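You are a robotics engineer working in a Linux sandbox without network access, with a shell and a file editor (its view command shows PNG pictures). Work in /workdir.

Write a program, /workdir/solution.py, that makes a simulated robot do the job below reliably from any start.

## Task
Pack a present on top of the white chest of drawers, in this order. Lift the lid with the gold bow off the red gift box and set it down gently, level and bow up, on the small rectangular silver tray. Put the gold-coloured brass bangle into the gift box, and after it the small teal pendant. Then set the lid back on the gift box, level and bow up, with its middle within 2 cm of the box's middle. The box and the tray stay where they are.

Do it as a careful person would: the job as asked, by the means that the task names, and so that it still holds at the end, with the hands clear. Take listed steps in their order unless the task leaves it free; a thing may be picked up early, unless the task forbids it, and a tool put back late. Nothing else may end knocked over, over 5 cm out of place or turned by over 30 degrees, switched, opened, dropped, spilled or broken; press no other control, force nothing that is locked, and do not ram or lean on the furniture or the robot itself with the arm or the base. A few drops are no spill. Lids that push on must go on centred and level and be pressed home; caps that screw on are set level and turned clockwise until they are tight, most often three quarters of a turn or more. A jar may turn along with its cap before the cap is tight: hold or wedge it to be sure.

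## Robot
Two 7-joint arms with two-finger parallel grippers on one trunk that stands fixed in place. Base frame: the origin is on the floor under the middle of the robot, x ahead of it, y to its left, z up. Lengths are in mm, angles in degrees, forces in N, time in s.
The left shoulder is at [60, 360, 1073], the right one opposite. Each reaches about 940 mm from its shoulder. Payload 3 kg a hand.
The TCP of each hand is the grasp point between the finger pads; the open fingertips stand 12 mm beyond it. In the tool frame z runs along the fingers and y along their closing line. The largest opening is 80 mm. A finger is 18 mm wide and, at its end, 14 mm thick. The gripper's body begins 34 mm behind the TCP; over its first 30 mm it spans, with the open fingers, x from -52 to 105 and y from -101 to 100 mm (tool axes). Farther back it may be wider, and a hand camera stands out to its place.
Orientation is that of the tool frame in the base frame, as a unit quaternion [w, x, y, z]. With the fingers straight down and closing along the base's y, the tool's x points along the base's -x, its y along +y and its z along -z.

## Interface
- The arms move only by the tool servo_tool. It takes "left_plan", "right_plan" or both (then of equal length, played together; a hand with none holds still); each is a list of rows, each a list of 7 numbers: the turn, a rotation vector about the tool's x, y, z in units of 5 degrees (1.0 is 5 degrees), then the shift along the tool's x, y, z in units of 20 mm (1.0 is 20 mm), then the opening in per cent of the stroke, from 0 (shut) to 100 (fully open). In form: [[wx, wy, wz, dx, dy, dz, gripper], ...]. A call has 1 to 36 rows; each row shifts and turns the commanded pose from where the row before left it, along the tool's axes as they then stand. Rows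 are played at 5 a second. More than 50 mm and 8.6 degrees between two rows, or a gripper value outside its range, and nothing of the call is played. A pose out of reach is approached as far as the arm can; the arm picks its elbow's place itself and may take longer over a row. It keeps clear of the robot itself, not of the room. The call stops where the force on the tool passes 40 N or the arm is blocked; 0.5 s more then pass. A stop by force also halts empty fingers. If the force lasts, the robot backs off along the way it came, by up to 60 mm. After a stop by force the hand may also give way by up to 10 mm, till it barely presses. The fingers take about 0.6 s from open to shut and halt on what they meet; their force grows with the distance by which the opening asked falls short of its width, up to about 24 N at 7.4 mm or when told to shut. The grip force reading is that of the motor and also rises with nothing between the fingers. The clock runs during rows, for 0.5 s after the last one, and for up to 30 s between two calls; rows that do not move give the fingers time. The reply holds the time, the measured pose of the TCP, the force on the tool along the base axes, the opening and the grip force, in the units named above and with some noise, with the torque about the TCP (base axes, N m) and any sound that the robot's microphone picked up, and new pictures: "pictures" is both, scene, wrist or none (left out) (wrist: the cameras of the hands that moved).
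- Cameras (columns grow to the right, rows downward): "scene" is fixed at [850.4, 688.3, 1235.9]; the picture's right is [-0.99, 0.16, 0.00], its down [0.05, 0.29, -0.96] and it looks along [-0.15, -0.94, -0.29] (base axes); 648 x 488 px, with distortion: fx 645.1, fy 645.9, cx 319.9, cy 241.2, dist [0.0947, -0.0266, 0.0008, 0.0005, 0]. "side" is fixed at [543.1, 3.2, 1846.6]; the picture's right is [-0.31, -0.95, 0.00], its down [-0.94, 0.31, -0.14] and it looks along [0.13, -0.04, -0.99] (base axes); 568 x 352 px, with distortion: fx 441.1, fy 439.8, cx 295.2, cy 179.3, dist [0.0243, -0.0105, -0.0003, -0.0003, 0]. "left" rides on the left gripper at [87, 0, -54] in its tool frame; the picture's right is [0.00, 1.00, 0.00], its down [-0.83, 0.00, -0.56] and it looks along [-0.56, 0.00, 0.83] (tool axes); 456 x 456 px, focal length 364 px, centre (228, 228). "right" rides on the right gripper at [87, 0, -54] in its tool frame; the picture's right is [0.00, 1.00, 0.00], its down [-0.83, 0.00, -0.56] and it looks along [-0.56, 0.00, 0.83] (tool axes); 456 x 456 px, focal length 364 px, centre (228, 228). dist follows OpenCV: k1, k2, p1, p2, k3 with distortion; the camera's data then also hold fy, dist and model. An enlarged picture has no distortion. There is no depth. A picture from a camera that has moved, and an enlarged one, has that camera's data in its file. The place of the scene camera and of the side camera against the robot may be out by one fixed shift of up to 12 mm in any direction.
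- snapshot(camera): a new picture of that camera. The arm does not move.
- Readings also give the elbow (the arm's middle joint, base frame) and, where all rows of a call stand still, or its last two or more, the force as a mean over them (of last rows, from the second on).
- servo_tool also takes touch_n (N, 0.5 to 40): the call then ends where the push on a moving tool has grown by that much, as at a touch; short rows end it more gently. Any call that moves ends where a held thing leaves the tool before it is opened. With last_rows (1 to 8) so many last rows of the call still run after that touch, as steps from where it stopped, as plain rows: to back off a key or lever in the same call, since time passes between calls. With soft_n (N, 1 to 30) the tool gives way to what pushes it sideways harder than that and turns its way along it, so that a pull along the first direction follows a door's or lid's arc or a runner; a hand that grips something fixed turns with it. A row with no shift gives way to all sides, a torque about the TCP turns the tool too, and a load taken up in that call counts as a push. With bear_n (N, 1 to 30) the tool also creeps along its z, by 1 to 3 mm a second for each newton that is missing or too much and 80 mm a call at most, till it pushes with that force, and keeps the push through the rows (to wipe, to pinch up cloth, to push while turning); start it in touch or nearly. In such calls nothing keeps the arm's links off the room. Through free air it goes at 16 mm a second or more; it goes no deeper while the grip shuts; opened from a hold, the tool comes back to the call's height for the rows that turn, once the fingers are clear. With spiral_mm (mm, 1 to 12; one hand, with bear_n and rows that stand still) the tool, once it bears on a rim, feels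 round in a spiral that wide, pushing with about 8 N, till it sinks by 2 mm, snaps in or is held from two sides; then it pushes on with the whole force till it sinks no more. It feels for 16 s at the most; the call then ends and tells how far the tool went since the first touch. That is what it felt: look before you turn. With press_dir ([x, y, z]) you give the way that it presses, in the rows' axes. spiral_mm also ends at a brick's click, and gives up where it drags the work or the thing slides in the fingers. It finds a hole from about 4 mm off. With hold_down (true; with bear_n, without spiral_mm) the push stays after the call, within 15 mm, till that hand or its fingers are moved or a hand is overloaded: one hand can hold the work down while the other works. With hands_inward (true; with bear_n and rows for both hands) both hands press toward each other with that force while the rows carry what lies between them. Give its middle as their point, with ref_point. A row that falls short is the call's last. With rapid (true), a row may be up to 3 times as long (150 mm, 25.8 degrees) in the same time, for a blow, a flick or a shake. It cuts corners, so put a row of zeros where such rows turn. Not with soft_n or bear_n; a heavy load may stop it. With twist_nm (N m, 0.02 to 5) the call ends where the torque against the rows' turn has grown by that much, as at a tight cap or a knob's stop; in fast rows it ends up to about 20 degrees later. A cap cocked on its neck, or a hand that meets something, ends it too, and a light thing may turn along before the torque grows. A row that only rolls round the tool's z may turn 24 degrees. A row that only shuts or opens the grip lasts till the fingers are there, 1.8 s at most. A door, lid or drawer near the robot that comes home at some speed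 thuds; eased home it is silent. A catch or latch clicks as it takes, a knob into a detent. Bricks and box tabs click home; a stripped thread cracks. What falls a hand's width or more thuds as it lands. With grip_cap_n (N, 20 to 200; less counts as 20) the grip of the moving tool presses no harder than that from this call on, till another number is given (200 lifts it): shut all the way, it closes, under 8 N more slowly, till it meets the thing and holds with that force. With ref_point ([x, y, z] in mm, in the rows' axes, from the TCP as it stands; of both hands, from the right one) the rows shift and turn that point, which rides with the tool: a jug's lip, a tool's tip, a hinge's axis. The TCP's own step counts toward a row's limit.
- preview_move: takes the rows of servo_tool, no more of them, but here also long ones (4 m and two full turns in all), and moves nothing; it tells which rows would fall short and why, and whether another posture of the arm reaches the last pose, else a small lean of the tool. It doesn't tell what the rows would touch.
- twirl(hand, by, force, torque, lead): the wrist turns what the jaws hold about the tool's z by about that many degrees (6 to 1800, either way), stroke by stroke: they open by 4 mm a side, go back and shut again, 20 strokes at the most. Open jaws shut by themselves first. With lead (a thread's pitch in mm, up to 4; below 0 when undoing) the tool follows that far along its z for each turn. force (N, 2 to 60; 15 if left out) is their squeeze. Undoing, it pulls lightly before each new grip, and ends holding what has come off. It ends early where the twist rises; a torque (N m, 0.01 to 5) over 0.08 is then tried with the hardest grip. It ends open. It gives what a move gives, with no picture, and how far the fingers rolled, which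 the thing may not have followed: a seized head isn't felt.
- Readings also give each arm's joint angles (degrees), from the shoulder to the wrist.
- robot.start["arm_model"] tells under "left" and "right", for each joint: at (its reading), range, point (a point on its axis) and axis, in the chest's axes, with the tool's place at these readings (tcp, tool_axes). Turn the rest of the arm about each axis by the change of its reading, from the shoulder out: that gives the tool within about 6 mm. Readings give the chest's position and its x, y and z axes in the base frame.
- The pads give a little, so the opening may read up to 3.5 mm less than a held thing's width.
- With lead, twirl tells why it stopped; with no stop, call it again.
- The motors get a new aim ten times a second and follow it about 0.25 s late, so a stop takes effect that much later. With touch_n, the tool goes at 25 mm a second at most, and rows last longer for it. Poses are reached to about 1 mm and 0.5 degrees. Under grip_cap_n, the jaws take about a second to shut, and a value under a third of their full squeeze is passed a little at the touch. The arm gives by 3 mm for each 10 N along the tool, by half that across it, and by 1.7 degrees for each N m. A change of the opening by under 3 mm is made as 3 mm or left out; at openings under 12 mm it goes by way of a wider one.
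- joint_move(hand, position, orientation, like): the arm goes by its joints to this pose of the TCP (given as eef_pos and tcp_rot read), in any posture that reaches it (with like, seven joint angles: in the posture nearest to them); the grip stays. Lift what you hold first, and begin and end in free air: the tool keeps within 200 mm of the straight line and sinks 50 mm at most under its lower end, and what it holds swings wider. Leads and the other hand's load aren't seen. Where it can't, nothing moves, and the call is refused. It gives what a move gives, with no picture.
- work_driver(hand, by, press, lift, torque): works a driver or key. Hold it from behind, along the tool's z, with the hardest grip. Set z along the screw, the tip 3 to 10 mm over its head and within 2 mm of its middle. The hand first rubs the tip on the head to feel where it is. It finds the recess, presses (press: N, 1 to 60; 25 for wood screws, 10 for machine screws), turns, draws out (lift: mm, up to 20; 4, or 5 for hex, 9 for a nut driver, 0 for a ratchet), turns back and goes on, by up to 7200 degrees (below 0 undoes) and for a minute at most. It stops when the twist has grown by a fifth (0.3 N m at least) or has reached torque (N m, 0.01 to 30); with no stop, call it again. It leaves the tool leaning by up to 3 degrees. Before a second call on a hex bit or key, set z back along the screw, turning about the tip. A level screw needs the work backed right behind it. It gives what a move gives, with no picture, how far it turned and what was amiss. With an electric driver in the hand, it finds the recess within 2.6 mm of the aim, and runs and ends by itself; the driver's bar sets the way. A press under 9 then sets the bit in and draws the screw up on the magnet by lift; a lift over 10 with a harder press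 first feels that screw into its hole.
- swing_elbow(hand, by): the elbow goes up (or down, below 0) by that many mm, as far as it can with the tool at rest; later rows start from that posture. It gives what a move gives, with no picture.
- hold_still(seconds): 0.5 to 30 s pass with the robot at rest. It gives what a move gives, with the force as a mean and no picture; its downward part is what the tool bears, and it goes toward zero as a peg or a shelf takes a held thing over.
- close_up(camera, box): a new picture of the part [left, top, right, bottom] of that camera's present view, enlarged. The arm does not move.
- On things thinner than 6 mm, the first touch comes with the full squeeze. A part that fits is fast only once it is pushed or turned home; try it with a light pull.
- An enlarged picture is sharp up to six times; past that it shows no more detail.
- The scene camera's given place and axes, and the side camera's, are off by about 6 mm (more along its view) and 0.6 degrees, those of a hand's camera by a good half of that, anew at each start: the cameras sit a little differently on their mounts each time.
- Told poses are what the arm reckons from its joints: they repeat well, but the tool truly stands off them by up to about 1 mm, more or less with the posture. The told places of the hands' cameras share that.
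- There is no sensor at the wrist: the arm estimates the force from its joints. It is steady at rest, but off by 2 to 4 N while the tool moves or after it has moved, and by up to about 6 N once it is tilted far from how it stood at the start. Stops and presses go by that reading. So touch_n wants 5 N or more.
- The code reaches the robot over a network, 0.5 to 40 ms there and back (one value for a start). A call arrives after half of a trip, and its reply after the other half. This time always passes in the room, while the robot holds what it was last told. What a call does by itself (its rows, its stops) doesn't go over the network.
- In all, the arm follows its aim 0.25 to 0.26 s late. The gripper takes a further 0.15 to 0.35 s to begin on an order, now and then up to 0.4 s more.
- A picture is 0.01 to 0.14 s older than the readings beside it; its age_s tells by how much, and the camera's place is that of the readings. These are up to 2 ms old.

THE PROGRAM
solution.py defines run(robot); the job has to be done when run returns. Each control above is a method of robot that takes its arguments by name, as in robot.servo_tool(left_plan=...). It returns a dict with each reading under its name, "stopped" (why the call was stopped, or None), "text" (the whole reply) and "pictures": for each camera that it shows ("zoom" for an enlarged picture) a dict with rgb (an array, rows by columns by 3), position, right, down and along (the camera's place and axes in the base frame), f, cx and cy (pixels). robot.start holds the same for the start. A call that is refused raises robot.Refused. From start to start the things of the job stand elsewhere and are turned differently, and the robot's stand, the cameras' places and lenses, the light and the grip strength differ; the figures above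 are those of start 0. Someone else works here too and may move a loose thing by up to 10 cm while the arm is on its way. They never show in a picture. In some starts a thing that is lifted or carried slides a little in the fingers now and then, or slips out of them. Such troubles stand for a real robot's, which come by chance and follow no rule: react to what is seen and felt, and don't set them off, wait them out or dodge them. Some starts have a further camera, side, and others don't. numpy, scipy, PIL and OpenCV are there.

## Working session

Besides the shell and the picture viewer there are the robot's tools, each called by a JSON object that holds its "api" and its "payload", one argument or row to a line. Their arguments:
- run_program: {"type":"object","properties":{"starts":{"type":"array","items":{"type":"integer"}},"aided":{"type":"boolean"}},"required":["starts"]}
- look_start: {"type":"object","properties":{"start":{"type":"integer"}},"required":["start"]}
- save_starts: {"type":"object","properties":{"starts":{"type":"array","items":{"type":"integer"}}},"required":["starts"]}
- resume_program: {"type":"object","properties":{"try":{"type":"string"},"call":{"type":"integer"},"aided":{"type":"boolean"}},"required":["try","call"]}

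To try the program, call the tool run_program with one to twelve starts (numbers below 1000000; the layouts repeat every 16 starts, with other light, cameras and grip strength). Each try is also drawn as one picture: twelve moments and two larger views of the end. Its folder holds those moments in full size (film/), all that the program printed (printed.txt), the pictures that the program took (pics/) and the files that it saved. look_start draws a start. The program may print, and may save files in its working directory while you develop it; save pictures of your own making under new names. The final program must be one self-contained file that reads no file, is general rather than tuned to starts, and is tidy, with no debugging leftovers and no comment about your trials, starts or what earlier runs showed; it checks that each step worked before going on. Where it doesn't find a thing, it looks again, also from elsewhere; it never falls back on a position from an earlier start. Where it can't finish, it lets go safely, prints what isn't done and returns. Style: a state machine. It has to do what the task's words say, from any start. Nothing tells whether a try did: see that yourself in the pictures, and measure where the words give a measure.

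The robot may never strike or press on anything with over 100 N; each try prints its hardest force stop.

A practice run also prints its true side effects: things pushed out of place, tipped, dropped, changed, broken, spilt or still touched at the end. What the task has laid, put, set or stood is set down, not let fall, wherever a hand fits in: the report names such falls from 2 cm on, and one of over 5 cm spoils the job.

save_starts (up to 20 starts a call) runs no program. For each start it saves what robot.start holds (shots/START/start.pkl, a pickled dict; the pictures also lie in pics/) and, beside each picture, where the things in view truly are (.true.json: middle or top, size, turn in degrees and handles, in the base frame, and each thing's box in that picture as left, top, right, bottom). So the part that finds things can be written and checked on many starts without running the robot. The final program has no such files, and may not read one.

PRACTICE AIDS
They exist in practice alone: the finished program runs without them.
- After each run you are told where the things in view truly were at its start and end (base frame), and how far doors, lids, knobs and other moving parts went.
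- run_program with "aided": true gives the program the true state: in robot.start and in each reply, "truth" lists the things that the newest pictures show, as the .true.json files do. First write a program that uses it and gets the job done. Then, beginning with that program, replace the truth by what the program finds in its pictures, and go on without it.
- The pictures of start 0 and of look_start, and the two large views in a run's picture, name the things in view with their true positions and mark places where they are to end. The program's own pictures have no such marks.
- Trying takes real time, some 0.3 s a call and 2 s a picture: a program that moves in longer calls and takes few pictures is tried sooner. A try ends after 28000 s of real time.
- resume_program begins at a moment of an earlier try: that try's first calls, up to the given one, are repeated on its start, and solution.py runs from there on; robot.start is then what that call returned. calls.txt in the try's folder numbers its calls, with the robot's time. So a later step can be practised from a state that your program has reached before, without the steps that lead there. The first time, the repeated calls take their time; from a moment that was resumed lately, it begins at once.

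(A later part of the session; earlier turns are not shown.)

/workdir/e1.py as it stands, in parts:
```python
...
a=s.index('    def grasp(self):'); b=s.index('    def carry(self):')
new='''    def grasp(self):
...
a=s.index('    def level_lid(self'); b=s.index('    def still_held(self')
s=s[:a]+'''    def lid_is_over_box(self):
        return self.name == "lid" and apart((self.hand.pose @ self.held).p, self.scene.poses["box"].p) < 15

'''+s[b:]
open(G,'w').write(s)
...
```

{"api": "run_program", "payload": {
  "starts": [226,227,228,229,230,231,232,233,234,235,236,237]
}}

```text
start 226: the program ran to its end; ended at 210 s after 132 calls; force stops 1, the hardest at 40 N; side effects: none; picture: runs/055_start226/film.png
truly, at the start (base frame, mm): box lid middle [836.0, -25.0, 892.0], turned 180.0 degrees; silver tray top [683.0, 119.0, 864.0], turned -23.0 degrees; brass bangle middle [811.0, -250.0, 868.0], turned 14.0 degrees; gift box middle [836.0, -25.0, 876.0], turned 180.0 degrees; teal resin pendant middle [653.0, -174.0, 863.0], turned -12.0 degrees; kitchen scale tare button middle [584.0, 275.0, 879.0], slid to -0.0 (shut 0.0, open 2.0); rubber stamp middle [707.0, -250.0, 899.0], turned -90.0 degrees; bottom right small parts cabinet drawer middle [915.0, -146.0, 1160.0], slid to 0.0 (shut 0.0, open 125.0); ink pad middle [757.0, -370.0, 868.0], turned -90.0 degrees; kitchen scale middle [670.0, 330.0, 869.0], turned -90.0 degrees; silver display tray middle [683.0, 119.0, 864.0], turned -23.0 degrees; middle right small parts cabinet drawer middle [915.0, -146.0, 1257.0], slid to 0.0 (shut 0.0, open 125.0); pencil middle [883.0, -374.0, 949.0], turned -29.0 degrees; bottom third small parts cabinet drawer middle [915.0, -49.0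, 1160.0], slid to 0.0 (shut 0.0, open 125.0); pen middle [886.0, -405.0, 935.0], turned 29.0 degrees; top right small parts cabinet drawer middle [915.0, -146.0, 1354.0], slid to 0.0 (shut 0.0, open 125.0)
truly, at the end (base frame, mm): box lid middle [838.0, -25.0, 892.0], turned 179.0 degrees; silver tray top [683.0, 119.0, 864.0], turned -23.0 degrees; brass bangle middle [842.0, -23.0, 872.0], turned 44.0 degrees; gift box middle [838.0, -25.0, 876.0], turned 180.0 degrees; teal resin pendant middle [839.0, -20.0, 867.0], turned 44.0 degrees; kitchen scale middle [670.0, 330.0, 869.0], turned -90.0 degrees; kitchen scale tare button middle [584.0, 275.0, 879.0], slid to -0.0 (shut 0.0, open 2.0); ink pad middle [757.0, -370.0, 868.0], turned -90.0 degrees; rubber stamp middle [707.0, -250.0, 899.0], turned -90.0 degrees; pencil middle [883.0, -374.0, 949.0], turned -29.0 degrees; pen middle [886.0, -405.0, 935.0], turned 29.0 degrees; pen middle [909.0, -418.0, 935.0], turned 91.0 degrees; marker pen middle [913.0, -373.0, 931.0], turned 17.0 degrees; pencil middle [938.0, -406.0, 949.0], turned 150.0 degrees; pen pot middle [910.0, -390.0, 909.0], turned -90.0 degrees; pen middle [935.0, -376.0, 935.0], turned -152.0 degrees
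truly, parts that move: kitchen scale tare button slides from 0 (shut) to 2 (open) mm: -0 at the start, -0 to -0 on the way, -0 at the end; bottom right small parts cabinet drawer slides from 0 (shut) to 125 (open) mm: 0 at the start, 0 to 0 on the way, 0 at the end; middle right small parts cabinet drawer slides from 0 (shut) to 125 (open) mm: 0 at the start, 0 to 0 on the way, 0 at the end; bottom third small parts cabinet drawer slides from 0 (shut) to 125 (open) mm: 0 at the start, 0 to 0 on the way, 0 at the end; top right small parts cabinet drawer slides from 0 (shut) to 125 (open) mm: 0 at the start, 0 to 0 on the way, 0 at the end; bottom left small parts cabinet drawer slides from 0 (shut) to 125 (open) mm: 0 at the start, 0 to 0 on the way, 0 at the end; middle left small parts cabinet drawer slides from 0 (shut) to 125 (open) mm: 0 at the start, 0 to 0 on the way, 0 at the end; middle third small parts cabinet drawer slides from 0 (shut) to 125 (open) mm: 0 at the start, 0 to 0 on the way, 0 at the end
The present is packed.

start 227: the program ran to its end; ended at 204 s after 124 calls; force stops 0; side effects: none; picture: runs/055_start227/film.png
truly, at the start (base frame, mm): box lid middle [799.0, -73.0, 892.0], turned -180.0 degrees; silver tray top [749.0, 65.0, 864.0], turned -170.0 degrees; brass bangle middle [834.0, -181.0, 868.0], turned -166.0 degrees; gift box middle [799.0, -73.0, 876.0], turned -180.0 degrees; teal resin pendant middle [668.0, -106.0, 863.0], turned -39.0 degrees; kitchen scale tare button middle [634.0, 175.0, 879.0], slid to -0.0 (shut 0.0, open 2.0); rubber stamp middle [670.0, -298.0, 899.0], turned -90.0 degrees; kitchen scale middle [720.0, 230.0, 869.0], turned -90.0 degrees; silver display tray middle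 [749.0, 65.0, 864.0], turned -170.0 degrees; ink pad middle [720.0, -418.0, 868.0], turned -90.0 degrees; bottom left small parts cabinet drawer middle [965.0, 45.0, 1160.0], slid to 0.0 (shut 0.0, open 125.0); middle left small parts cabinet drawer middle [965.0, 45.0, 1257.0], slid to 0.0 (shut 0.0, open 125.0)
truly, at the end (base frame, mm): box lid middle [799.0, -71.0, 892.0], turned -178.0 degrees; silver tray top [749.0, 65.0, 864.0], turned -170.0 degrees; brass bangle middle [801.0, -73.0, 872.0], turned 167.0 degrees; gift box middle [800.0, -71.0, 876.0], turned -178.0 degrees; teal resin pendant middle [804.0, -71.0, 867.0], turned -64.0 degrees; ink pad middle [720.0, -418.0, 868.0], turned -90.0 degrees; rubber stamp middle [670.0, -298.0, 899.0], turned -90.0 degrees; kitchen scale middle [720.0, 230.0, 869.0], turned -90.0 degrees; kitchen scale tare button middle [634.0, 175.0, 879.0], slid to -0.0 (shut 0.0, open 2.0); pencil middle [933.0, -474.0, 949.0], turned -29.0 degrees; pen middle [936.0, -505.0, 935.0], turned 29.0 degrees
truly, parts that move: kitchen scale tare button slides from 0 (shut) to 2 (open) mm: -0 at the start, -0 to -0 on the way, -0 at the end; bottom left small parts cabinet drawer slides from 0 (shut) to 125 (open) mm: 0 at the start, 0 to 0 on the way, 0 at the end; middle left small parts cabinet drawer slides from 0 (shut) to 125 (open) mm: 0 at the start, 0 to 0 on the way, 0 at the end; bottom right small parts cabinet drawer slides from 0 (shut) to 125 (open) mm: 0 at the start, 0 to 0 on the way, 0 at the end; middle right small parts cabinet drawer slides from 0 (shut) to 125 (open) mm: 0 at the start, 0 to 0 on the way, 0 at the end; bottom third small parts cabinet drawer slides from 0 (shut) to 125 (open) mm: 0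 at the start, 0 to 0 on the way, 0 at the end; middle third small parts cabinet drawer slides from 0 (shut) to 125 (open) mm: 0 at the start, 0 to 0 on the way, 0 at the end; top right small parts cabinet drawer slides from 0 (shut) to 125 (open) mm: 0 at the start, 0 to 0 on the way, 0 at the end
The present is packed.

start 228: the program ran to its end; ended at 222 s after 131 calls; force stops 0; side effects: none; picture: runs/055_start228/film.png
truly, at the start (base frame, mm): box lid middle [799.0, 13.0, 892.0], turned 180.0 degrees; silver tray top [669.0, 15.0, 864.0], turned 172.0 degrees; brass bangle middle [770.0, -165.0, 868.0], turned 148.0 degrees; gift box middle [799.0, 13.0, 876.0], turned 180.0 degrees; teal resin pendant middle [687.0, 123.0, 863.0], turned 5.0 degrees; rubber stamp middle [670.0, -212.0, 899.0], turned -90.0 degrees; kitchen scale tare button middle [634.0, 275.0, 879.0], slid to -0.0 (shut 0.0, open 2.0); ink pad middle [720.0, -332.0, 868.0], turned -90.0 degrees; bottom right small parts cabinet drawer middle [965.0, -146.0, 1160.0], slid to 0.0 (shut 0.0, open 125.0); kitchen scale middle [720.0, 330.0, 869.0], turned -90.0 degrees; middle right small parts cabinet drawer middle [965.0, -146.0, 1257.0], slid to 0.0 (shut 0.0, open 125.0); bottom third small parts cabinet drawer middle [965.0, -49.0, 1160.0], slid to 0.0 (shut 0.0, open 125.0); silver hook clasp middle [927.0, 152.0, 1230.0], turned -100.0 degrees; pencil middle [933.0, -374.0, 949.0], turned -29.0 degrees; middle third small parts cabinet drawer middle [965.0, -49.0, 1257.0], slid to 0.0 (shut 0.0, open 125.0); silver display tray middle [669.0, 15.0, 864.0], turned 172.0 degrees
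truly, at the end (base frame, mm): box lid middle [799.0, 14.0, 892.0], turned -179.0 degrees; silver tray top [669.0, 15.0, 864.0], turned 172.0 degrees; brass bangle middle [798.0, 17.0, 872.0], turned 167.0 degrees; gift box middle [799.0, 13.0, 876.0], turned -178.0 degrees; teal resin pendant middle [794.0, 16.0, 867.0], turned 94.0 degrees; kitchen scale tare button middle [634.0, 275.0, 879.0], slid to -0.0 (shut 0.0, open 2.0); ink pad middle [720.0, -332.0, 868.0], turned -90.0 degrees; kitchen scale middle [720.0, 330.0, 869.0], turned -90.0 degrees; rubber stamp middle [670.0, -212.0, 899.0], turned -90.0 degrees; pencil middle [933.0, -374.0, 949.0], turned -29.0 degrees; pen middle [936.0, -405.0, 935.0], turned 29.0 degrees
truly, parts that move: kitchen scale tare button slides from 0 (shut) to 2 (open) mm: -0 at the start, -0 to -0 on the way, -0 at the end; bottom right small parts cabinet drawer slides from 0 (shut) to 125 (open) mm: 0 at the start, 0 to 0 on the way, 0 at the end; middle right small parts cabinet drawer slides from 0 (shut) to 125 (open) mm: 0 at the start, 0 to 0 on the way, 0 at the end; bottom third small parts cabinet drawer slides from 0 (shut) to 125 (open) mm: 0 at the start, 0 to 0 on the way, 0 at the end; middle third small parts cabinet drawer slides from 0 (shut) to 125 (open) mm: 0 at the start, 0 to 0 on the way, 0 at the end; bottom left small parts cabinet drawer slides from 0 (shut) to 125 (open) mm: 0 at the start, 0 to 0 on the way, 0 at the end; middle left small parts cabinet drawer slides from 0 (shut) to 125 (open) mm: 0 at the start, 0 to 0 on the way, 0 at the end; top left small parts cabinet drawer slides from 0 (shut) to 125 (open) mm: 0 at the start, 0 to 0 on the way, 0 at the end
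The present is packed.

start 229: the program ran to its end; ended at 200 s after 124 calls; force stops 0; side effects: none; picture: runs/055_start229/film.png
truly, at the start (base frame, mm): box lid middle [849.0, 10.0, 892.0], turned -180.0 degrees; silver tray top [704.0, 122.0, 864.0], turned 171.0 degrees; brass bangle middle [653.0, -27.0, 868.0], turned -62.0 degrees; gift box middle [849.0, 10.0, 876.0], turned 180.0 degrees; teal resin pendant middle [733.0, -119.0, 863.0], turned -165.0 degrees; rubber stamp middle [720.0, -215.0, 899.0], turned -90.0 degrees; kitchen scale tare button middle [684.0, 275.0, 879.0], slid to -0.0 (shut 0.0, open 2.0); ink pad middle [770.0, -335.0, 868.0], turned -90.0 degrees; silver display tray middle [704.0, 122.0, 864.0], turned 171.0 degrees; kitchen scale middle [770.0, 330.0, 869.0], turned -90.0 degrees; pencil middle [983.0, -374.0, 949.0], turned -29.0 degrees; bottom right small parts cabinet drawer middle [1015.0, -145.0, 1160.0], slid to 0.0 (shut 0.0, open 125.0)
truly, at the end (base frame, mm): box lid middle [850.0, 11.0, 892.0], turned -180.0 degrees; silver tray top [704.0, 122.0, 864.0], turned 171.0 degrees; brass bangle middle [850.0, 8.0, 872.0], turned -76.0 degrees; gift box middle [850.0, 11.0, 876.0], turned 180.0 degrees; teal resin pendant middle [851.0, 5.0, 867.0], turned -146.0 degrees; kitchen scale tare button middle [684.0, 275.0, 879.0], slid to -0.0 (shut 0.0, open 2.0); ink pad middle [770.0, -335.0, 868.0], turned -90.0 degrees; kitchen scale middle [770.0, 330.0, 869.0], turned -90.0 degrees; rubber stamp middle [720.0, -215.0, 899.0], turned -90.0 degrees
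truly, parts that move: kitchen scale tare button slides from 0 (shut) to 2 (open) mm: -0 at the start, -0 to -0 on the way, -0 at the end; bottom right small parts cabinet drawer slides from 0 (shut) to 125 (open) mm: 0 at the start, 0 to 0 on the way, 0 at the end; middle left small parts cabinet drawer slides from 0 (shut) to 125 (open) mm: 0 at the start, 0 to 0 on the way, 0 at the end; bottom left small parts cabinet drawer slides from 0 (shut) to 125 (open) mm: 0 at the start, 0 to 0 on the way, 0 at the end; middle second small parts cabinet drawer slides from 0 (shut) to 125 (open) mm: 0 at the start, 0 to 0 on the way, 0 at the end; bottom second small parts cabinet drawer slides from 0 (shut) to 125 (open) mm: 0 at the start, 0 to 0 on the way, 0 at the end; top second small parts cabinet drawer slides from 0 (shut) to 125 (open) mm: 0 at the start, 0 to 0 on the way, 0 at the end; middle third small parts cabinet drawer slides from 0 (shut) to 125 (open) mm: 0 at the start, 0 to 0 on the way, 0 at the end
The present is packed.

start 230: the program ran to its end; ended at 273 s after 160 calls; force stops 0; side effects: none; picture: runs/055_start230/film.png
truly, at the start (base frame, mm): box lid middle [807.0, -25.0, 892.0], turned 180.0 degrees; silver tray top [889.0, 117.0, 864.0], turned 100.0 degrees; brass bangle middle [937.0, -270.0, 868.0], turned -102.0 degrees; gift box middle [807.0, -25.0, 876.0], turned 180.0 degrees; teal resin pendant middle [630.0, 21.0, 863.0], turned 42.0 degrees; bottom right small parts cabinet drawer middle [915.0, -146.0, 1160.0], slid to 0.0 (shut 0.0, open 125.0); middle right small parts cabinet drawer middle [915.0, -146.0, 1257.0], slid to 0.0 (shut 0.0, open 125.0); kitchen scale tare button middle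 [584.0, 275.0, 879.0], slid to -0.0 (shut 0.0, open 2.0); rubber stamp middle [679.0, -250.0, 899.0], turned -90.0 degrees; top right small parts cabinet drawer middle [915.0, -146.0, 1354.0], slid to 0.0 (shut 0.0, open 125.0); bottom third small parts cabinet drawer middle [915.0, -49.0, 1160.0], slid to 0.0 (shut 0.0, open 125.0); middle third small parts cabinet drawer middle [915.0, -49.0, 1257.0], slid to 0.0 (shut 0.0, open 125.0); kitchen scale middle [670.0, 330.0, 869.0], turned -90.0 degrees; top third small parts cabinet drawer middle [915.0, -49.0, 1354.0], slid to 0.0 (shut 0.0, open 125.0); pencil middle [883.0, -374.0, 949.0], turned -29.0 degrees; ink pad middle [729.0, -370.0, 868.0], turned -90.0 degrees
truly, at the end (base frame, mm): box lid middle [806.0, -26.0, 892.0], turned -178.0 degrees; silver tray top [889.0, 117.0, 864.0], turned 100.0 degrees; brass bangle middle [807.0, -25.0, 872.0], turned -86.0 degrees; gift box middle [806.0, -26.0, 876.0], turned -179.0 degrees; teal resin pendant middle [803.0, -24.0, 867.0], turned 69.0 degrees; kitchen scale middle [670.0, 330.0, 869.0], turned -90.0 degrees; kitchen scale tare button middle [584.0, 275.0, 879.0], slid to -0.0 (shut 0.0, open 2.0); ink pad middle [729.0, -370.0, 868.0], turned -90.0 degrees; rubber stamp middle [679.0, -250.0, 899.0], turned -90.0 degrees; pencil middle [883.0, -374.0, 949.0], turned -29.0 degrees; pen middle [886.0, -405.0, 935.0], turned 29.0 degrees; pen middle [909.0, -418.0, 935.0], turned 91.0 degrees; marker pen middle [913.0, -373.0, 931.0], turned 17.0 degrees; pencil middle [938.0, -406.0, 949.0], turned 150.0 degrees; pen pot middle [910.0, -390.0, 909.0], turned -90.0 degrees; pen middle [935.0, -376.0, 935.0], turned -152.0 degrees
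truly, parts that move: bottom right small parts cabinet drawer slides from 0 (shut) to 125 (open) mm: 0 at the start, 0 to 0 on the way, 0 at the end; middle right small parts cabinet drawer slides from 0 (shut) to 125 (open) mm: 0 at the start, 0 to 0 on the way, 0 at the end; kitchen scale tare button slides from 0 (shut) to 2 (open) mm: -0 at the start, -0 to -0 on the way, -0 at the end; top right small parts cabinet drawer slides from 0 (shut) to 125 (open) mm: 0 at the start, 0 to 0 on the way, 0 at the end; bottom third small parts cabinet drawer slides from 0 (shut) to 125 (open) mm: 0 at the start, 0 to 0 on the way, 0 at the end; middle third small parts cabinet drawer slides from 0 (shut) to 125 (open) mm: 0 at the start, 0 to 0 on the way, 0 at the end; top third small parts cabinet drawer slides from 0 (shut) to 125 (open) mm: 0 at the start, 0 to 0 on the way, 0 at the end; bottom left small parts cabinet drawer slides from 0 (shut) to 125 (open) mm: 0 at the start, 0 to 0 on the way, 0 at the end
The present is packed.

start 231: the program ran to its end; ended at 219 s after 137 calls; force stops 0; side effects: none; picture: runs/055_start231/film.png
truly, at the start (base frame, mm): box lid middle [853.0, -125.0, 892.0], turned -180.0 degrees; silver tray top [675.0, -78.0, 864.0], turned -5.0 degrees; brass bangle middle [856.0, -277.0, 868.0], turned 55.0 degrees; gift box middle [853.0, -125.0, 876.0], turned -180.0 degrees; teal resin pendant middle [633.0, -179.0, 863.0], turned -166.0 degrees; kitchen scale tare button middle [634.0, 175.0, 879.0], slid to -0.0 (shut 0.0, open 2.0); kitchen scale middle [720.0, 230.0, 869.0], turned -90.0 degrees; bottom left small parts cabinet drawer middle [965.0, 45.0, 1160.0], slid to 0.0 (shut 0.0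, open 125.0); rubber stamp middle [724.0, -350.0, 899.0], turned -90.0 degrees; middle left small parts cabinet drawer middle [965.0, 45.0, 1257.0], slid to 0.0 (shut 0.0, open 125.0); silver display tray middle [675.0, -78.0, 864.0], turned -5.0 degrees; bottom second small parts cabinet drawer middle [965.0, -51.0, 1160.0], slid to 0.0 (shut 0.0, open 125.0); middle second small parts cabinet drawer middle [965.0, -51.0, 1257.0], slid to 0.0 (shut 0.0, open 125.0); ink pad middle [774.0, -470.0, 868.0], turned -90.0 degrees
truly, at the end (base frame, mm): box lid middle [858.0, -120.0, 892.0], turned -178.0 degrees; silver tray top [675.0, -78.0, 864.0], turned -5.0 degrees; brass bangle middle [858.0, -119.0, 872.0], turned 64.0 degrees; gift box middle [857.0, -121.0, 876.0], turned -178.0 degrees; teal resin pendant middle [862.0, -120.0, 867.0], turned -103.0 degrees; rubber stamp middle [724.0, -350.0, 899.0], turned -90.0 degrees; ink pad middle [774.0, -470.0, 868.0], turned -90.0 degrees; kitchen scale middle [720.0, 230.0, 869.0], turned -90.0 degrees; kitchen scale tare button middle [634.0, 175.0, 879.0], slid to -0.0 (shut 0.0, open 2.0); pencil middle [933.0, -474.0, 949.0], turned -29.0 degrees; pen middle [936.0, -505.0, 935.0], turned 29.0 degrees
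truly, parts that move: kitchen scale tare button slides from 0 (shut) to 2 (open) mm: -0 at the start, -0 to -0 on the way, -0 at the end; bottom left small parts cabinet drawer slides from 0 (shut) to 125 (open) mm: 0 at the start, 0 to 0 on the way, 0 at the end; middle left small parts cabinet drawer slides from 0 (shut) to 125 (open) mm: 0 at the start, 0 to 0 on the way, 0 at the end; bottom second small parts cabinet drawer slides from 0 (shut) to 125 (open) mm: 0 at the start, 0 to 0 on the way, 0 at the end; middle second small parts cabinet drawer slides from 0 (shut) to 125 (open) mm: 0 at the start, 0 to 0 on the way, 0 at the end; bottom right small parts cabinet drawer slides from 0 (shut) to 125 (open) mm: 0 at the start, 0 to 0 on the way, 0 at the end; middle right small parts cabinet drawer slides from 0 (shut) to 125 (open) mm: 0 at the start, 0 to 0 on the way, 0 at the end; bottom third small parts cabinet drawer slides from 0 (shut) to 125 (open) mm: 0 at the start, 0 to 0 on the way, 0 at the end
Setback: the lid stopped short of its seat
The present is packed.

start 232: the program ran to its end; ended at 214 s after 127 calls; force stops 0; side effects: none; picture: runs/055_start232/film.png
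truly, at the start (base frame, mm): box lid middle [906.0, -75.0, 892.0], turned 180.0 degrees; silver tray top [773.0, 36.0, 864.0], turned 113.0 degrees; brass bangle middle [699.0, -156.0, 868.0], turned -147.0 degrees; gift box middle [906.0, -75.0, 876.0], turned 180.0 degrees; teal resin pendant middle [595.0, -45.0, 863.0], turned 125.0 degrees; kitchen scale tare button middle [634.0, 225.0, 879.0], slid to -0.0 (shut 0.0, open 2.0); rubber stamp middle [777.0, -300.0, 899.0], turned -90.0 degrees; kitchen scale middle [720.0, 280.0, 869.0], turned -90.0 degrees; ink pad middle [827.0, -420.0, 868.0], turned -90.0 degrees; bottom right small parts cabinet drawer middle [965.0, -196.0, 1160.0], slid to 0.0 (shut 0.0, open 125.0); pencil middle [933.0, -424.0, 949.0], turned -29.0 degrees; middle right small parts cabinet drawer middle [965.0, -196.0, 1257.0], slid to 0.0 (shut 0.0, open 125.0); pen middle [936.0, -455.0, 935.0], turned 29.0 degrees; bottom third small parts cabinet drawer middle [965.0, -99.0, 1160.0], slid to 0.0 (shut 0.0, open 125.0); silver display tray middle [773.0, 36.0, 864.0], turned 113.0 degrees; marker pen middle [962.0, -423.0, 931.0], turned 17.0 degrees
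truly, at the end (base frame, mm): box lid middle [904.0, -76.0, 892.0], turned -179.0 degrees; silver tray top [773.0, 36.0, 864.0], turned 113.0 degrees; brass bangle middle [903.0, -76.0, 872.0], turned -138.0 degrees; gift box middle [905.0, -75.0, 876.0], turned -179.0 degrees; teal resin pendant middle [900.0, -78.0, 867.0], turned 135.0 degrees; kitchen scale tare button middle [634.0, 225.0, 879.0], slid to -0.0 (shut 0.0, open 2.0); kitchen scale middle [720.0, 280.0, 869.0], turned -90.0 degrees; rubber stamp middle [777.0, -300.0, 899.0], turned -90.0 degrees; ink pad middle [827.0, -420.0, 868.0], turned -90.0 degrees; pencil middle [933.0, -424.0, 949.0], turned -29.0 degrees; pen middle [936.0, -455.0, 935.0], turned 29.0 degrees
truly, parts that move: kitchen scale tare button slides from 0 (shut) to 2 (open) mm: -0 at the start, -0 to -0 on the way, -0 at the end; bottom right small parts cabinet drawer slides from 0 (shut) to 125 (open) mm: 0 at the start, 0 to 0 on the way, 0 at the end; middle right small parts cabinet drawer slides from 0 (shut) to 125 (open) mm: 0 at the start, 0 to 0 on the way, 0 at the end; bottom third small parts cabinet drawer slides from 0 (shut) to 125 (open) mm: 0 at the start, 0 to 0 on the way, 0 at the end; bottom left small parts cabinet drawer slides from 0 (shut) to 125 (open) mm: 0 at the start, 0 to 0 on the way, 0 at the end; middle third small parts cabinet drawer slides from 0 (shut) to 125 (open) mm: 0 at the start, 0 to 0 on the way, 0 at the end; middle left small parts cabinet drawer slides from 0 (shut) to 125 (open) mm: 0 at the start, 0 to 0 on the way, 0 at the end; top left small parts cabinet drawer slides from 0 (shut) to 125 (open) mm: 0 at the start, 0 to 0 on the way, 0 at the end
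The present is packed.

start 233: the program ran to its end; ended at 205 s after 123 calls; force stops 0; side effects: none; picture: runs/055_start233/film.png
truly, at the start (base frame, mm): box lid middle [749.0, 31.0, 892.0], turned 180.0 degrees; silver tray top [664.0, 163.0, 864.0], turned 8.0 degrees; brass bangle middle [931.0, -103.0, 868.0], turned -39.0 degrees; gift box middle [749.0, 31.0, 876.0], turned 180.0 degrees; teal resin pendant middle [616.0, 40.0, 863.0], turned 103.0 degrees; kitchen scale tare button middle [584.0, 275.0, 879.0], slid to -0.0 (shut 0.0, open 2.0); rubber stamp middle [620.0, -194.0, 899.0], turned -90.0 degrees; kitchen scale middle [670.0, 330.0, 869.0], turned -90.0 degrees; silver display tray middle [664.0, 163.0, 864.0], turned 8.0 degrees; bottom left small parts cabinet drawer middle [915.0, 145.0, 1160.0], slid to 0.0 (shut 0.0, open 125.0); middle left small parts cabinet drawer middle [915.0, 145.0, 1257.0], slid to 0.0 (shut 0.0, open 125.0); ink pad middle [670.0, -314.0, 868.0], turned -90.0 degrees; bottom right small parts cabinet drawer middle [915.0, -146.0, 1160.0], slid to 0.0 (shut 0.0, open 125.0); middle right small parts cabinet drawer middle [915.0, -146.0, 1257.0], slid to 0.0 (shut 0.0, open 125.0); bottom second small parts cabinet drawer middle [915.0, 48.0, 1160.0], slid to 0.0 (shut 0.0, open 125.0); bottom third small parts cabinet drawer middle [915.0, -49.0, 1160.0], slid to 0.0 (shut 0.0, open 125.0)
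truly, at the end (base frame, mm): box lid middle [747.0, 30.0, 892.0], turned -178.0 degrees; silver tray top [664.0, 163.0, 864.0], turned 8.0 degrees; brass bangle middle [749.0, 31.0, 872.0], turned -50.0 degrees; gift box middle [749.0, 30.0, 876.0], turned -178.0 degrees; teal resin pendant middle [744.0, 32.0, 867.0], turned 79.0 degrees; kitchen scale middle [670.0, 330.0, 869.0], turned -90.0 degrees; kitchen scale tare button middle [584.0, 275.0, 879.0], slid to -0.0 (shut 0.0, open 2.0); ink pad middle [670.0, -314.0, 868.0], turned -90.0 degrees; rubber stamp middle [620.0, -194.0, 899.0], turned -90.0 degrees; pencil middle [883.0, -374.0, 949.0], turned -29.0 degrees; pen middle [886.0, -405.0, 935.0], turned 29.0 degrees; pen middle [909.0, -418.0, 935.0], turned 91.0 degrees; silver display tray middle [664.0, 163.0, 864.0], turned 8.0 degrees; marker pen middle [913.0, -373.0, 931.0], turned 17.0 degrees; pencil middle [938.0, -406.0, 949.0], turned 150.0 degrees; pen pot middle [910.0, -390.0, 909.0], turned -90.0 degrees
truly, parts that move: kitchen scale tare button slides from 0 (shut) to 2 (open) mm: -0 at the start, -0 to -0 on the way, -0 at the end; bottom left small parts cabinet drawer slides from 0 (shut) to 125 (open) mm: 0 at the start, 0 to 0 on the way, 0 at the end; middle left small parts cabinet drawer slides from 0 (shut) to 125 (open) mm: 0 at the start, 0 to 0 on the way, 0 at the end; bottom right small parts cabinet drawer slides from 0 (shut) to 125 (open) mm: 0 at the start, 0 to 0 on the way, 0 at the end; middle right small parts cabinet drawer slides from 0 (shut) to 125 (open) mm: 0 at the start, 0 to 0 on the way, 0 at the end; bottom second small parts cabinet drawer slides from 0 (shut) to 125 (open) mm: 0 at the start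, 0 to 0 on the way, 0 at the end; bottom third small parts cabinet drawer slides from 0 (shut) to 125 (open) mm: 0 at the start, 0 to 0 on the way, 0 at the end; middle third small parts cabinet drawer slides from 0 (shut) to 125 (open) mm: 0 at the start, 0 to 0 on the way, 0 at the end
The present is packed.

start 234: the program ran to its end; ended at 214 s after 129 calls; force stops 0; side effects: none; picture: runs/055_start234/film.png
truly, at the start (base frame, mm): box lid middle [868.0, -75.0, 892.0], turned -180.0 degrees; silver tray top [798.0, 132.0, 864.0], turned 179.0 degrees; brass bangle middle [634.0, -285.0, 868.0], turned 151.0 degrees; gift box middle [868.0, -75.0, 876.0], turned -180.0 degrees; teal resin pendant middle [694.0, 39.0, 863.0], turned 146.0 degrees; kitchen scale tare button middle [634.0, 225.0, 879.0], slid to -0.0 (shut 0.0, open 2.0); rubber stamp middle [739.0, -300.0, 899.0], turned -90.0 degrees; kitchen scale middle [720.0, 280.0, 869.0], turned -90.0 degrees; ink pad middle [789.0, -420.0, 868.0], turned -90.0 degrees; silver display tray middle [798.0, 132.0, 864.0], turned 179.0 degrees; pencil middle [933.0, -424.0, 949.0], turned -29.0 degrees; bottom left small parts cabinet drawer middle [965.0, 96.0, 1160.0], slid to 0.0 (shut 0.0, open 125.0); middle left small parts cabinet drawer middle [965.0, 96.0, 1257.0], slid to 0.0 (shut 0.0, open 125.0); pen middle [936.0, -455.0, 935.0], turned 29.0 degrees; bottom right small parts cabinet drawer middle [965.0, -196.0, 1160.0], slid to 0.0 (shut 0.0, open 125.0)
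truly, at the end (base frame, mm): box lid middle [867.0, -75.0, 892.0], turned 180.0 degrees; silver tray top [798.0, 132.0, 864.0], turned 179.0 degrees; brass bangle middle [868.0, -74.0, 872.0], turned 163.0 degrees; gift box middle [868.0, -75.0, 876.0], turned 180.0 degrees; teal resin pendant middle [864.0, -76.0, 867.0], turned 118.0 degrees; rubber stamp middle [739.0, -300.0, 899.0], turned -90.0 degrees; ink pad middle [789.0, -420.0, 868.0], turned -90.0 degrees; kitchen scale tare button middle [634.0, 225.0, 879.0], slid to -0.0 (shut 0.0, open 2.0); kitchen scale middle [720.0, 280.0, 869.0], turned -90.0 degrees; pencil middle [933.0, -424.0, 949.0], turned -29.0 degrees; pen middle [936.0, -455.0, 935.0], turned 29.0 degrees
truly, parts that move: kitchen scale tare button slides from 0 (shut) to 2 (open) mm: -0 at the start, -0 to -0 on the way, -0 at the end; bottom left small parts cabinet drawer slides from 0 (shut) to 125 (open) mm: 0 at the start, 0 to 0 on the way, 0 at the end; middle left small parts cabinet drawer slides from 0 (shut) to 125 (open) mm: 0 at the start, 0 to 0 on the way, 0 at the end; bottom right small parts cabinet drawer slides from 0 (shut) to 125 (open) mm: 0 at the start, 0 to 0 on the way, 0 at the end; middle right small parts cabinet drawer slides from 0 (shut) to 125 (open) mm: 0 at the start, 0 to 0 on the way, 0 at the end; bottom third small parts cabinet drawer slides from 0 (shut) to 125 (open) mm: 0 at the start, 0 to 0 on the way, 0 at the end; top right small parts cabinet drawer slides from 0 (shut) to 125 (open) mm: 0 at the start, 0 to 0 on the way, 0 at the end; middle third small parts cabinet drawer slides from 0 (shut) to 125 (open) mm: 0 at the start, 0 to 0 on the way, 0 at the end
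The present is packed.

start 235: the program ran to its end; ended at 228 s after 139 calls; force stops 0; side effects: none; picture: runs/055_start235/film.png
truly, at the start (base frame, mm): box lid middle [799.0, -23.0, 892.0], turned 180.0 degrees; silver tray top [873.0, 98.0, 864.0], turned -171.0 degrees; brass bangle middle [890.0, -223.0, 868.0], turned 72.0 degrees; gift box middle [799.0, -23.0, 876.0], turned 180.0 degrees; teal resin pendant middle [662.0, 37.0, 863.0], turned 101.0 degrees; rubber stamp middle [670.0, -248.0, 899.0], turned -90.0 degrees; kitchen scale tare button middle [634.0, 225.0, 879.0], slid to -0.0 (shut 0.0, open 2.0); kitchen scale middle [720.0, 280.0, 869.0], turned -90.0 degrees; ink pad middle [720.0, -368.0, 868.0], turned -90.0 degrees; bottom left small parts cabinet drawer middle [965.0, 95.0, 1160.0], slid to 0.0 (shut 0.0, open 125.0); middle left small parts cabinet drawer middle [965.0, 95.0, 1257.0], slid to 0.0 (shut 0.0, open 125.0); bottom right small parts cabinet drawer middle [965.0, -196.0, 1160.0], slid to 0.0 (shut 0.0, open 125.0); bottom third small parts cabinet drawer middle [965.0, -99.0, 1160.0], slid to 0.0 (shut 0.0, open 125.0)
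truly, at the end (base frame, mm): box lid middle [801.0, -24.0, 892.0], turned -178.0 degrees; silver tray top [873.0, 98.0, 864.0], turned -171.0 degrees; brass bangle middle [803.0, -23.0, 872.0], turned 87.0 degrees; gift box middle [801.0, -24.0, 876.0], turned -178.0 degrees; teal resin pendant middle [798.0, -23.0, 867.0], turned 97.0 degrees; ink pad middle [720.0, -368.0, 868.0], turned -90.0 degrees; rubber stamp middle [670.0, -248.0, 899.0], turned -90.0 degrees; kitchen scale tare button middle [634.0, 225.0, 879.0], slid to -0.0 (shut 0.0, open 2.0); kitchen scale middle [720.0, 280.0, 869.0], turned -90.0 degrees; pencil middle [933.0, -424.0, 949.0], turned -29.0 degrees; pen middle [936.0, -455.0, 935.0], turned 29.0 degrees
truly, parts that move: kitchen scale tare button slides from 0 (shut) to 2 (open) mm: -0 at the start, -0 to -0 on the way, -0 at the end; bottom left small parts cabinet drawer slides from 0 (shut) to 125 (open) mm: 0 at the start, 0 to 0 on the way, 0 at the end; middle left small parts cabinet drawer slides from 0 (shut) to 125 (open) mm: 0 at the start, 0 to 0 on the way, 0 at the end; bottom right small parts cabinet drawer slides from 0 (shut) to 125 (open) mm: 0 at the start, 0 to 0 on the way, 0 at the end; bottom third small parts cabinet drawer slides from 0 (shut) to 125 (open) mm: 0 at the start, 0 to 0 on the way, 0 at the end; middle right small parts cabinet drawer slides from 0 (shut) to 125 (open) mm: 0 at the start, 0 to 0 on the way, 0 at the end; top right small parts cabinet drawer slides from 0 (shut) to 125 (open) mm: 0 at the start, 0 to 0 on the way, 0 at the end; middle third small parts cabinet drawer slides from 0 (shut) to 125 (open) mm: 0 at the start, 0 to 0 on the way, 0 at the end
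The present is packed.

start 236: the program ran to its end; ended at 287 s after 171 calls; force stops 0; side effects: none; picture: runs/055_start236/film.png
truly, at the start (base frame, mm): box lid middle [820.0, -25.0, 892.0], turned 180.0 degrees; silver tray top [730.0, 165.0, 864.0], turned 177.0 degrees; brass bangle middle [588.0, -105.0, 868.0], turned -130.0 degrees; gift box middle [820.0, -25.0, 876.0], turned 180.0 degrees; teal resin pendant middle [940.0, -170.0, 863.0], turned 34.0 degrees; kitchen scale tare button middle [584.0, 275.0, 879.0], slid to -0.0 (shut 0.0, open 2.0); rubber stamp middle [691.0, -250.0, 899.0], turned -90.0 degrees; bottom left small parts cabinet drawer middle [915.0, 145.0, 1160.0], slid to 0.0 (shut 0.0, open 125.0); middle left small parts cabinet drawer middle [915.0, 145.0, 1257.0], slid to 0.0 (shut 0.0, open 125.0); kitchen scale middle [670.0, 330.0, 869.0], turned -90.0 degrees; silver display tray middle [730.0, 165.0, 864.0], turned 177.0 degrees; bottom second small parts cabinet drawer middle [915.0, 48.0, 1160.0], slid to 0.0 (shut 0.0, open 125.0); middle second small parts cabinet drawer middle [915.0, 48.0, 1257.0], slid to 0.0 (shut 0.0, open 125.0); ink pad middle [741.0, -370.0, 868.0], turned -90.0 degrees; top second small parts cabinet drawer middle [915.0, 48.0, 1354.0], slid to 0.0 (shut 0.0, open 125.0); bottom right small parts cabinet drawer middle [915.0, -146.0, 1160.0], slid to 0.0 (shut 0.0, open 125.0)
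truly, at the end (base frame, mm): box lid middle [820.0, -27.0, 892.0], turned -180.0 degrees; silver tray top [730.0, 165.0, 864.0], turned 177.0 degrees; brass bangle middle [821.0, -26.0, 872.0], turned -84.0 degrees; gift box middle [820.0, -27.0, 876.0], turned -179.0 degrees; teal resin pendant middle [818.0, -24.0, 867.0], turned 54.0 degrees; kitchen scale middle [670.0, 330.0, 869.0], turned -90.0 degrees; kitchen scale tare button middle [584.0, 275.0, 879.0], slid to -0.0 (shut 0.0, open 2.0); ink pad middle [741.0, -370.0, 868.0], turned -90.0 degrees; rubber stamp middle [691.0, -250.0, 899.0], turned -90.0 degrees; pencil middle [883.0, -374.0, 949.0], turned -29.0 degrees; marker pen middle [913.0, -373.0, 931.0], turned 17.0 degrees; pen pot middle [910.0, -390.0, 909.0], turned -90.0 degrees; pen middle [935.0, -376.0, 935.0], turned -152.0 degrees; silver display tray middle [730.0, 165.0, 864.0], turned 177.0 degrees
truly, parts that move: kitchen scale tare button slides from 0 (shut) to 2 (open) mm: -0 at the start, -0 to -0 on the way, -0 at the end; bottom left small parts cabinet drawer slides from 0 (shut) to 125 (open) mm: 0 at the start, 0 to 0 on the way, 0 at the end; middle left small parts cabinet drawer slides from 0 (shut) to 125 (open) mm: 0 at the start, 0 to 0 on the way, 0 at the end; bottom second small parts cabinet drawer slides from 0 (shut) to 125 (open) mm: 0 at the start, 0 to 0 on the way, 0 at the end; middle second small parts cabinet drawer slides from 0 (shut) to 125 (open) mm: 0 at the start, 0 to 0 on the way, 0 at the end; top second small parts cabinet drawer slides from 0 (shut) to 125 (open) mm: 0 at the start, 0 to 0 on the way, 0 at the end; bottom right small parts cabinet drawer slides from 0 (shut) to 125 (open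) mm: 0 at the start, 0 to 0 on the way, 0 at the end; middle right small parts cabinet drawer slides from 0 (shut) to 125 (open) mm: 0 at the start, 0 to 0 on the way, 0 at the end
The present is packed.

start 237: the program ran to its end; ended at 208 s after 127 calls; force stops 0; side effects: none; picture: runs/055_start237/film.png
truly, at the start (base frame, mm): box lid middle [792.0, -25.0, 892.0], turned -180.0 degrees; silver tray top [674.0, 54.0, 864.0], turned 82.0 degrees; brass bangle middle [752.0, -139.0, 868.0], turned 161.0 degrees; gift box middle [792.0, -25.0, 876.0], turned -180.0 degrees; teal resin pendant middle [615.0, -93.0, 863.0], turned 138.0 degrees; rubber stamp middle [663.0, -250.0, 899.0], turned -90.0 degrees; kitchen scale tare button middle [584.0, 275.0, 879.0], slid to -0.0 (shut 0.0, open 2.0); ink pad middle [713.0, -370.0, 868.0], turned -90.0 degrees; kitchen scale middle [670.0, 330.0, 869.0], turned -90.0 degrees; silver display tray middle [674.0, 54.0, 864.0], turned 82.0 degrees; bottom left small parts cabinet drawer middle [915.0, 146.0, 1160.0], slid to 0.0 (shut 0.0, open 125.0); middle left small parts cabinet drawer middle [915.0, 146.0, 1257.0], slid to 0.0 (shut 0.0, open 125.0); bottom second small parts cabinet drawer middle [915.0, 49.0, 1160.0], slid to 0.0 (shut 0.0, open 125.0); pencil middle [883.0, -374.0, 949.0], turned -29.0 degrees; bottom right small parts cabinet drawer middle [915.0, -145.0, 1160.0], slid to 0.0 (shut 0.0, open 125.0); middle second small parts cabinet drawer middle [915.0, 49.0, 1257.0], slid to 0.0 (shut 0.0, open 125.0)
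truly, at the end (base frame, mm): box lid middle [792.0, -26.0, 892.0], turned -179.0 degrees; silver tray top [674.0, 54.0, 864.0], turned 82.0 degrees; brass bangle middle [793.0, -26.0, 872.0], turned 151.0 degrees; gift box middle [792.0, -26.0, 876.0], turned -178.0 degrees; teal resin pendant middle [790.0, -29.0, 867.0], turned 128.0 degrees; kitchen scale middle [670.0, 330.0, 869.0], turned -90.0 degrees; kitchen scale tare button middle [584.0, 275.0, 879.0], slid to -0.0 (shut 0.0, open 2.0); ink pad middle [713.0, -370.0, 868.0], turned -90.0 degrees; rubber stamp middle [663.0, -250.0, 899.0], turned -90.0 degrees; pencil middle [883.0, -374.0, 949.0], turned -29.0 degrees; pen middle [886.0, -405.0, 935.0], turned 29.0 degrees; pen middle [909.0, -418.0, 935.0], turned 91.0 degrees; marker pen middle [913.0, -373.0, 931.0], turned 17.0 degrees; pencil middle [938.0, -405.0, 949.0], turned 150.0 degrees; pen pot middle [911.0, -390.0, 909.0], turned -90.0 degrees; pen middle [935.0, -376.0, 935.0], turned -152.0 degrees
truly, parts that move: kitchen scale tare button slides from 0 (shut) to 2 (open) mm: -0 at the start, -0 to -0 on the way, -0 at the end; bottom left small parts cabinet drawer slides from 0 (shut) to 125 (open) mm: 0 at the start, 0 to 0 on the way, 0 at the end; middle left small parts cabinet drawer slides from 0 (shut) to 125 (open) mm: 0 at the start, 0 to 0 on the way, 0 at the end; bottom second small parts cabinet drawer slides from 0 (shut) to 125 (open) mm: 0 at the start, 0 to 0 on the way, 0 at the end; bottom right small parts cabinet drawer slides from 0 (shut) to 125 (open) mm: 0 at the start, 0 to 0 on the way, 0 at the end; middle second small parts cabinet drawer slides from 0 (shut) to 125 (open) mm: 0 at the start, 0 to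 0 on the way, 0 at the end; middle right small parts cabinet drawer slides from 0 (shut) to 125 (open) mm: 0 at the start, 0 to 0 on the way, 0 at the end; top right small parts cabinet drawer slides from 0 (shut) to 125 (open) mm: 0 at the start, 0 to 0 on the way, 0 at the end
The present is packed.
```

```bash
cd /workdir && cat runs/055_start226/printed.txt; awk '{d=$2-p; p=$2; printf "%s:%.1f ", $1, d}' runs/055_start226/calls.txt; echo; head -3 runs/055_start226/calls.txt; grep -v "servo_tool$" runs/055_start226/calls.txt; python3 -c "
from PIL import Image
o=Image.new('RGB',(1280,1200))
for i,s in enumerate((231,236)): o.paste(Image.open('runs/055_start%d/film.png'%s).crop((0,0,1280,600)),(0,600*i))
o.save('v/a.png')"
```

```text
The present is packed.
1:3.1 2:2.9 3:2.9 4:3.0 5:1.0 6:1.3 7:0.7 8:1.6 9:0.7 10:1.5 11:0.7 12:2.8 13:1.3 14:1.3 15:0.7 16:1.6 17:0.7 18:1.5 19:0.8 20:2.7 21:10.5 22:4.1 23:1.5 24:1.3 25:0.7 26:0.7 27:0.9 28:0.9 29:0.7 30:0.8 31:5.3 32:1.4 33:1.7 34:0.7 35:1.0 36:0.9 37:0.8 38:3.4 39:0.7 40:2.0 41:0.8 42:0.7 43:1.0 44:4.7 45:1.1 46:1.1 47:0.7 48:1.0 49:1.0 50:0.7 51:3.0 52:2.5 53:0.7 54:0.7 55:1.1 56:0.9 57:0.7 58:0.8 59:3.2 60:5.7 61:1.1 62:0.7 63:1.3 64:2.7 65:0.7 66:1.7 67:0.7 68:0.7 69:0.9 70:6.9 71:1.5 72:1.9 73:0.9 74:1.1 75:0.7 76:2.8 77:2.9 78:0.7 79:0.7 80:1.1 81:0.8 82:0.8 83:0.9 84:4.4 85:0.7 86:1.4 87:1.1 88:0.7 89:1.2 90:2.9 91:0.7 92:1.4 93:0.7 94:0.9 95:4.7 96:1.0 97:0.8 98:1.3 99:1.7 100:1.0 101:0.9 102:0.7 103:1.9 104:1.0 105:1.8 106:0.7 107:1.1 108:0.9 109:0.7 110:0.8 111:3.1 112:1.3 113:1.1 114:0.8 115:1.1 116:2.3 117:0.7 118:1.7 119:0.7 120:0.8 121:6.5 122:1.3 123:2.0 124:0.7 125:1.3 126:0.7 127:0.7 128:1.1 129:1.1 130:0.7 131:1.9 132:1.7 
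1 3.1 s servo_tool
2 6.0 s servo_tool
3 8.9 s servo_tool
```

View /workdir/runs/055_start226/film.png

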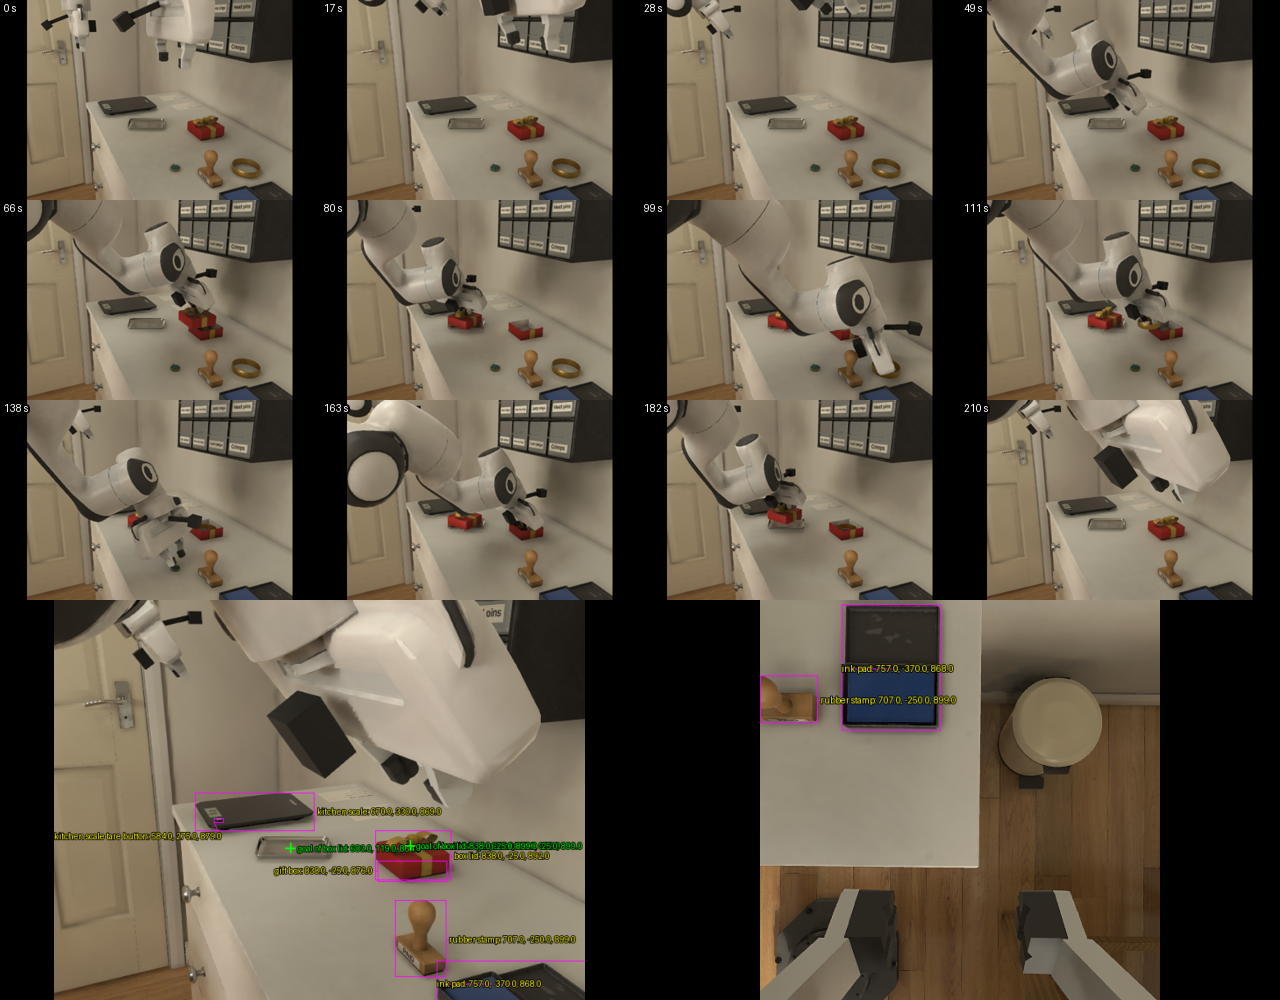

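View /workdir/v/a.png

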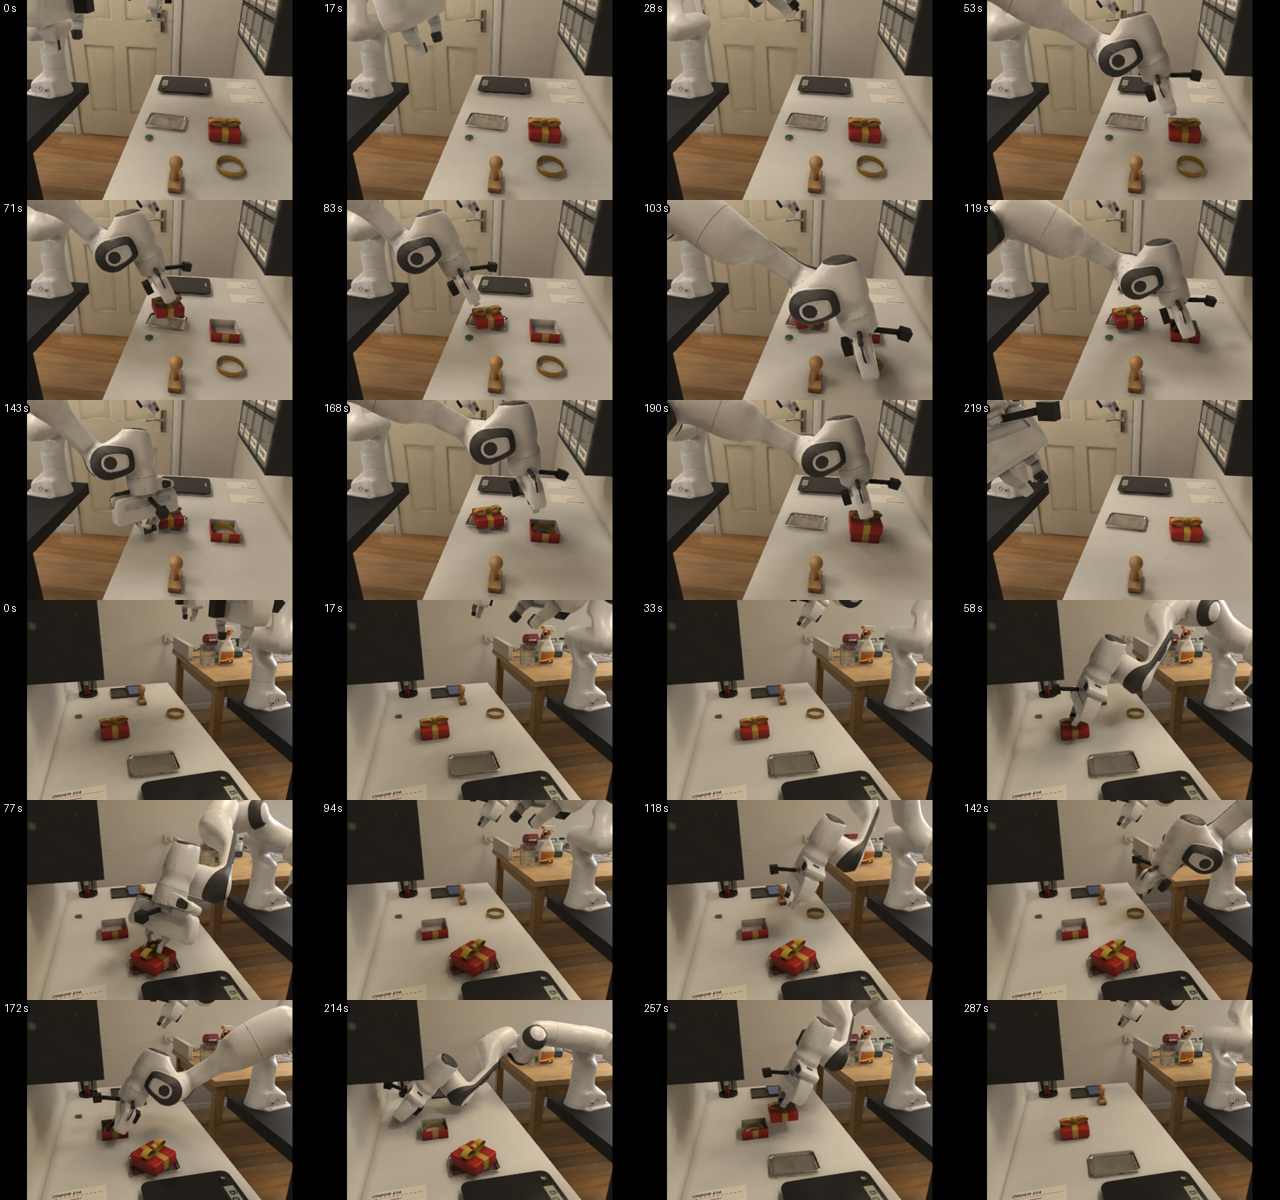

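```bash
cd /workdir && cmp solution.py runs/055_start237/solution.py && echo "solution.py is the file of the last batch"
```

```text
solution.py is the file of the last batch
```

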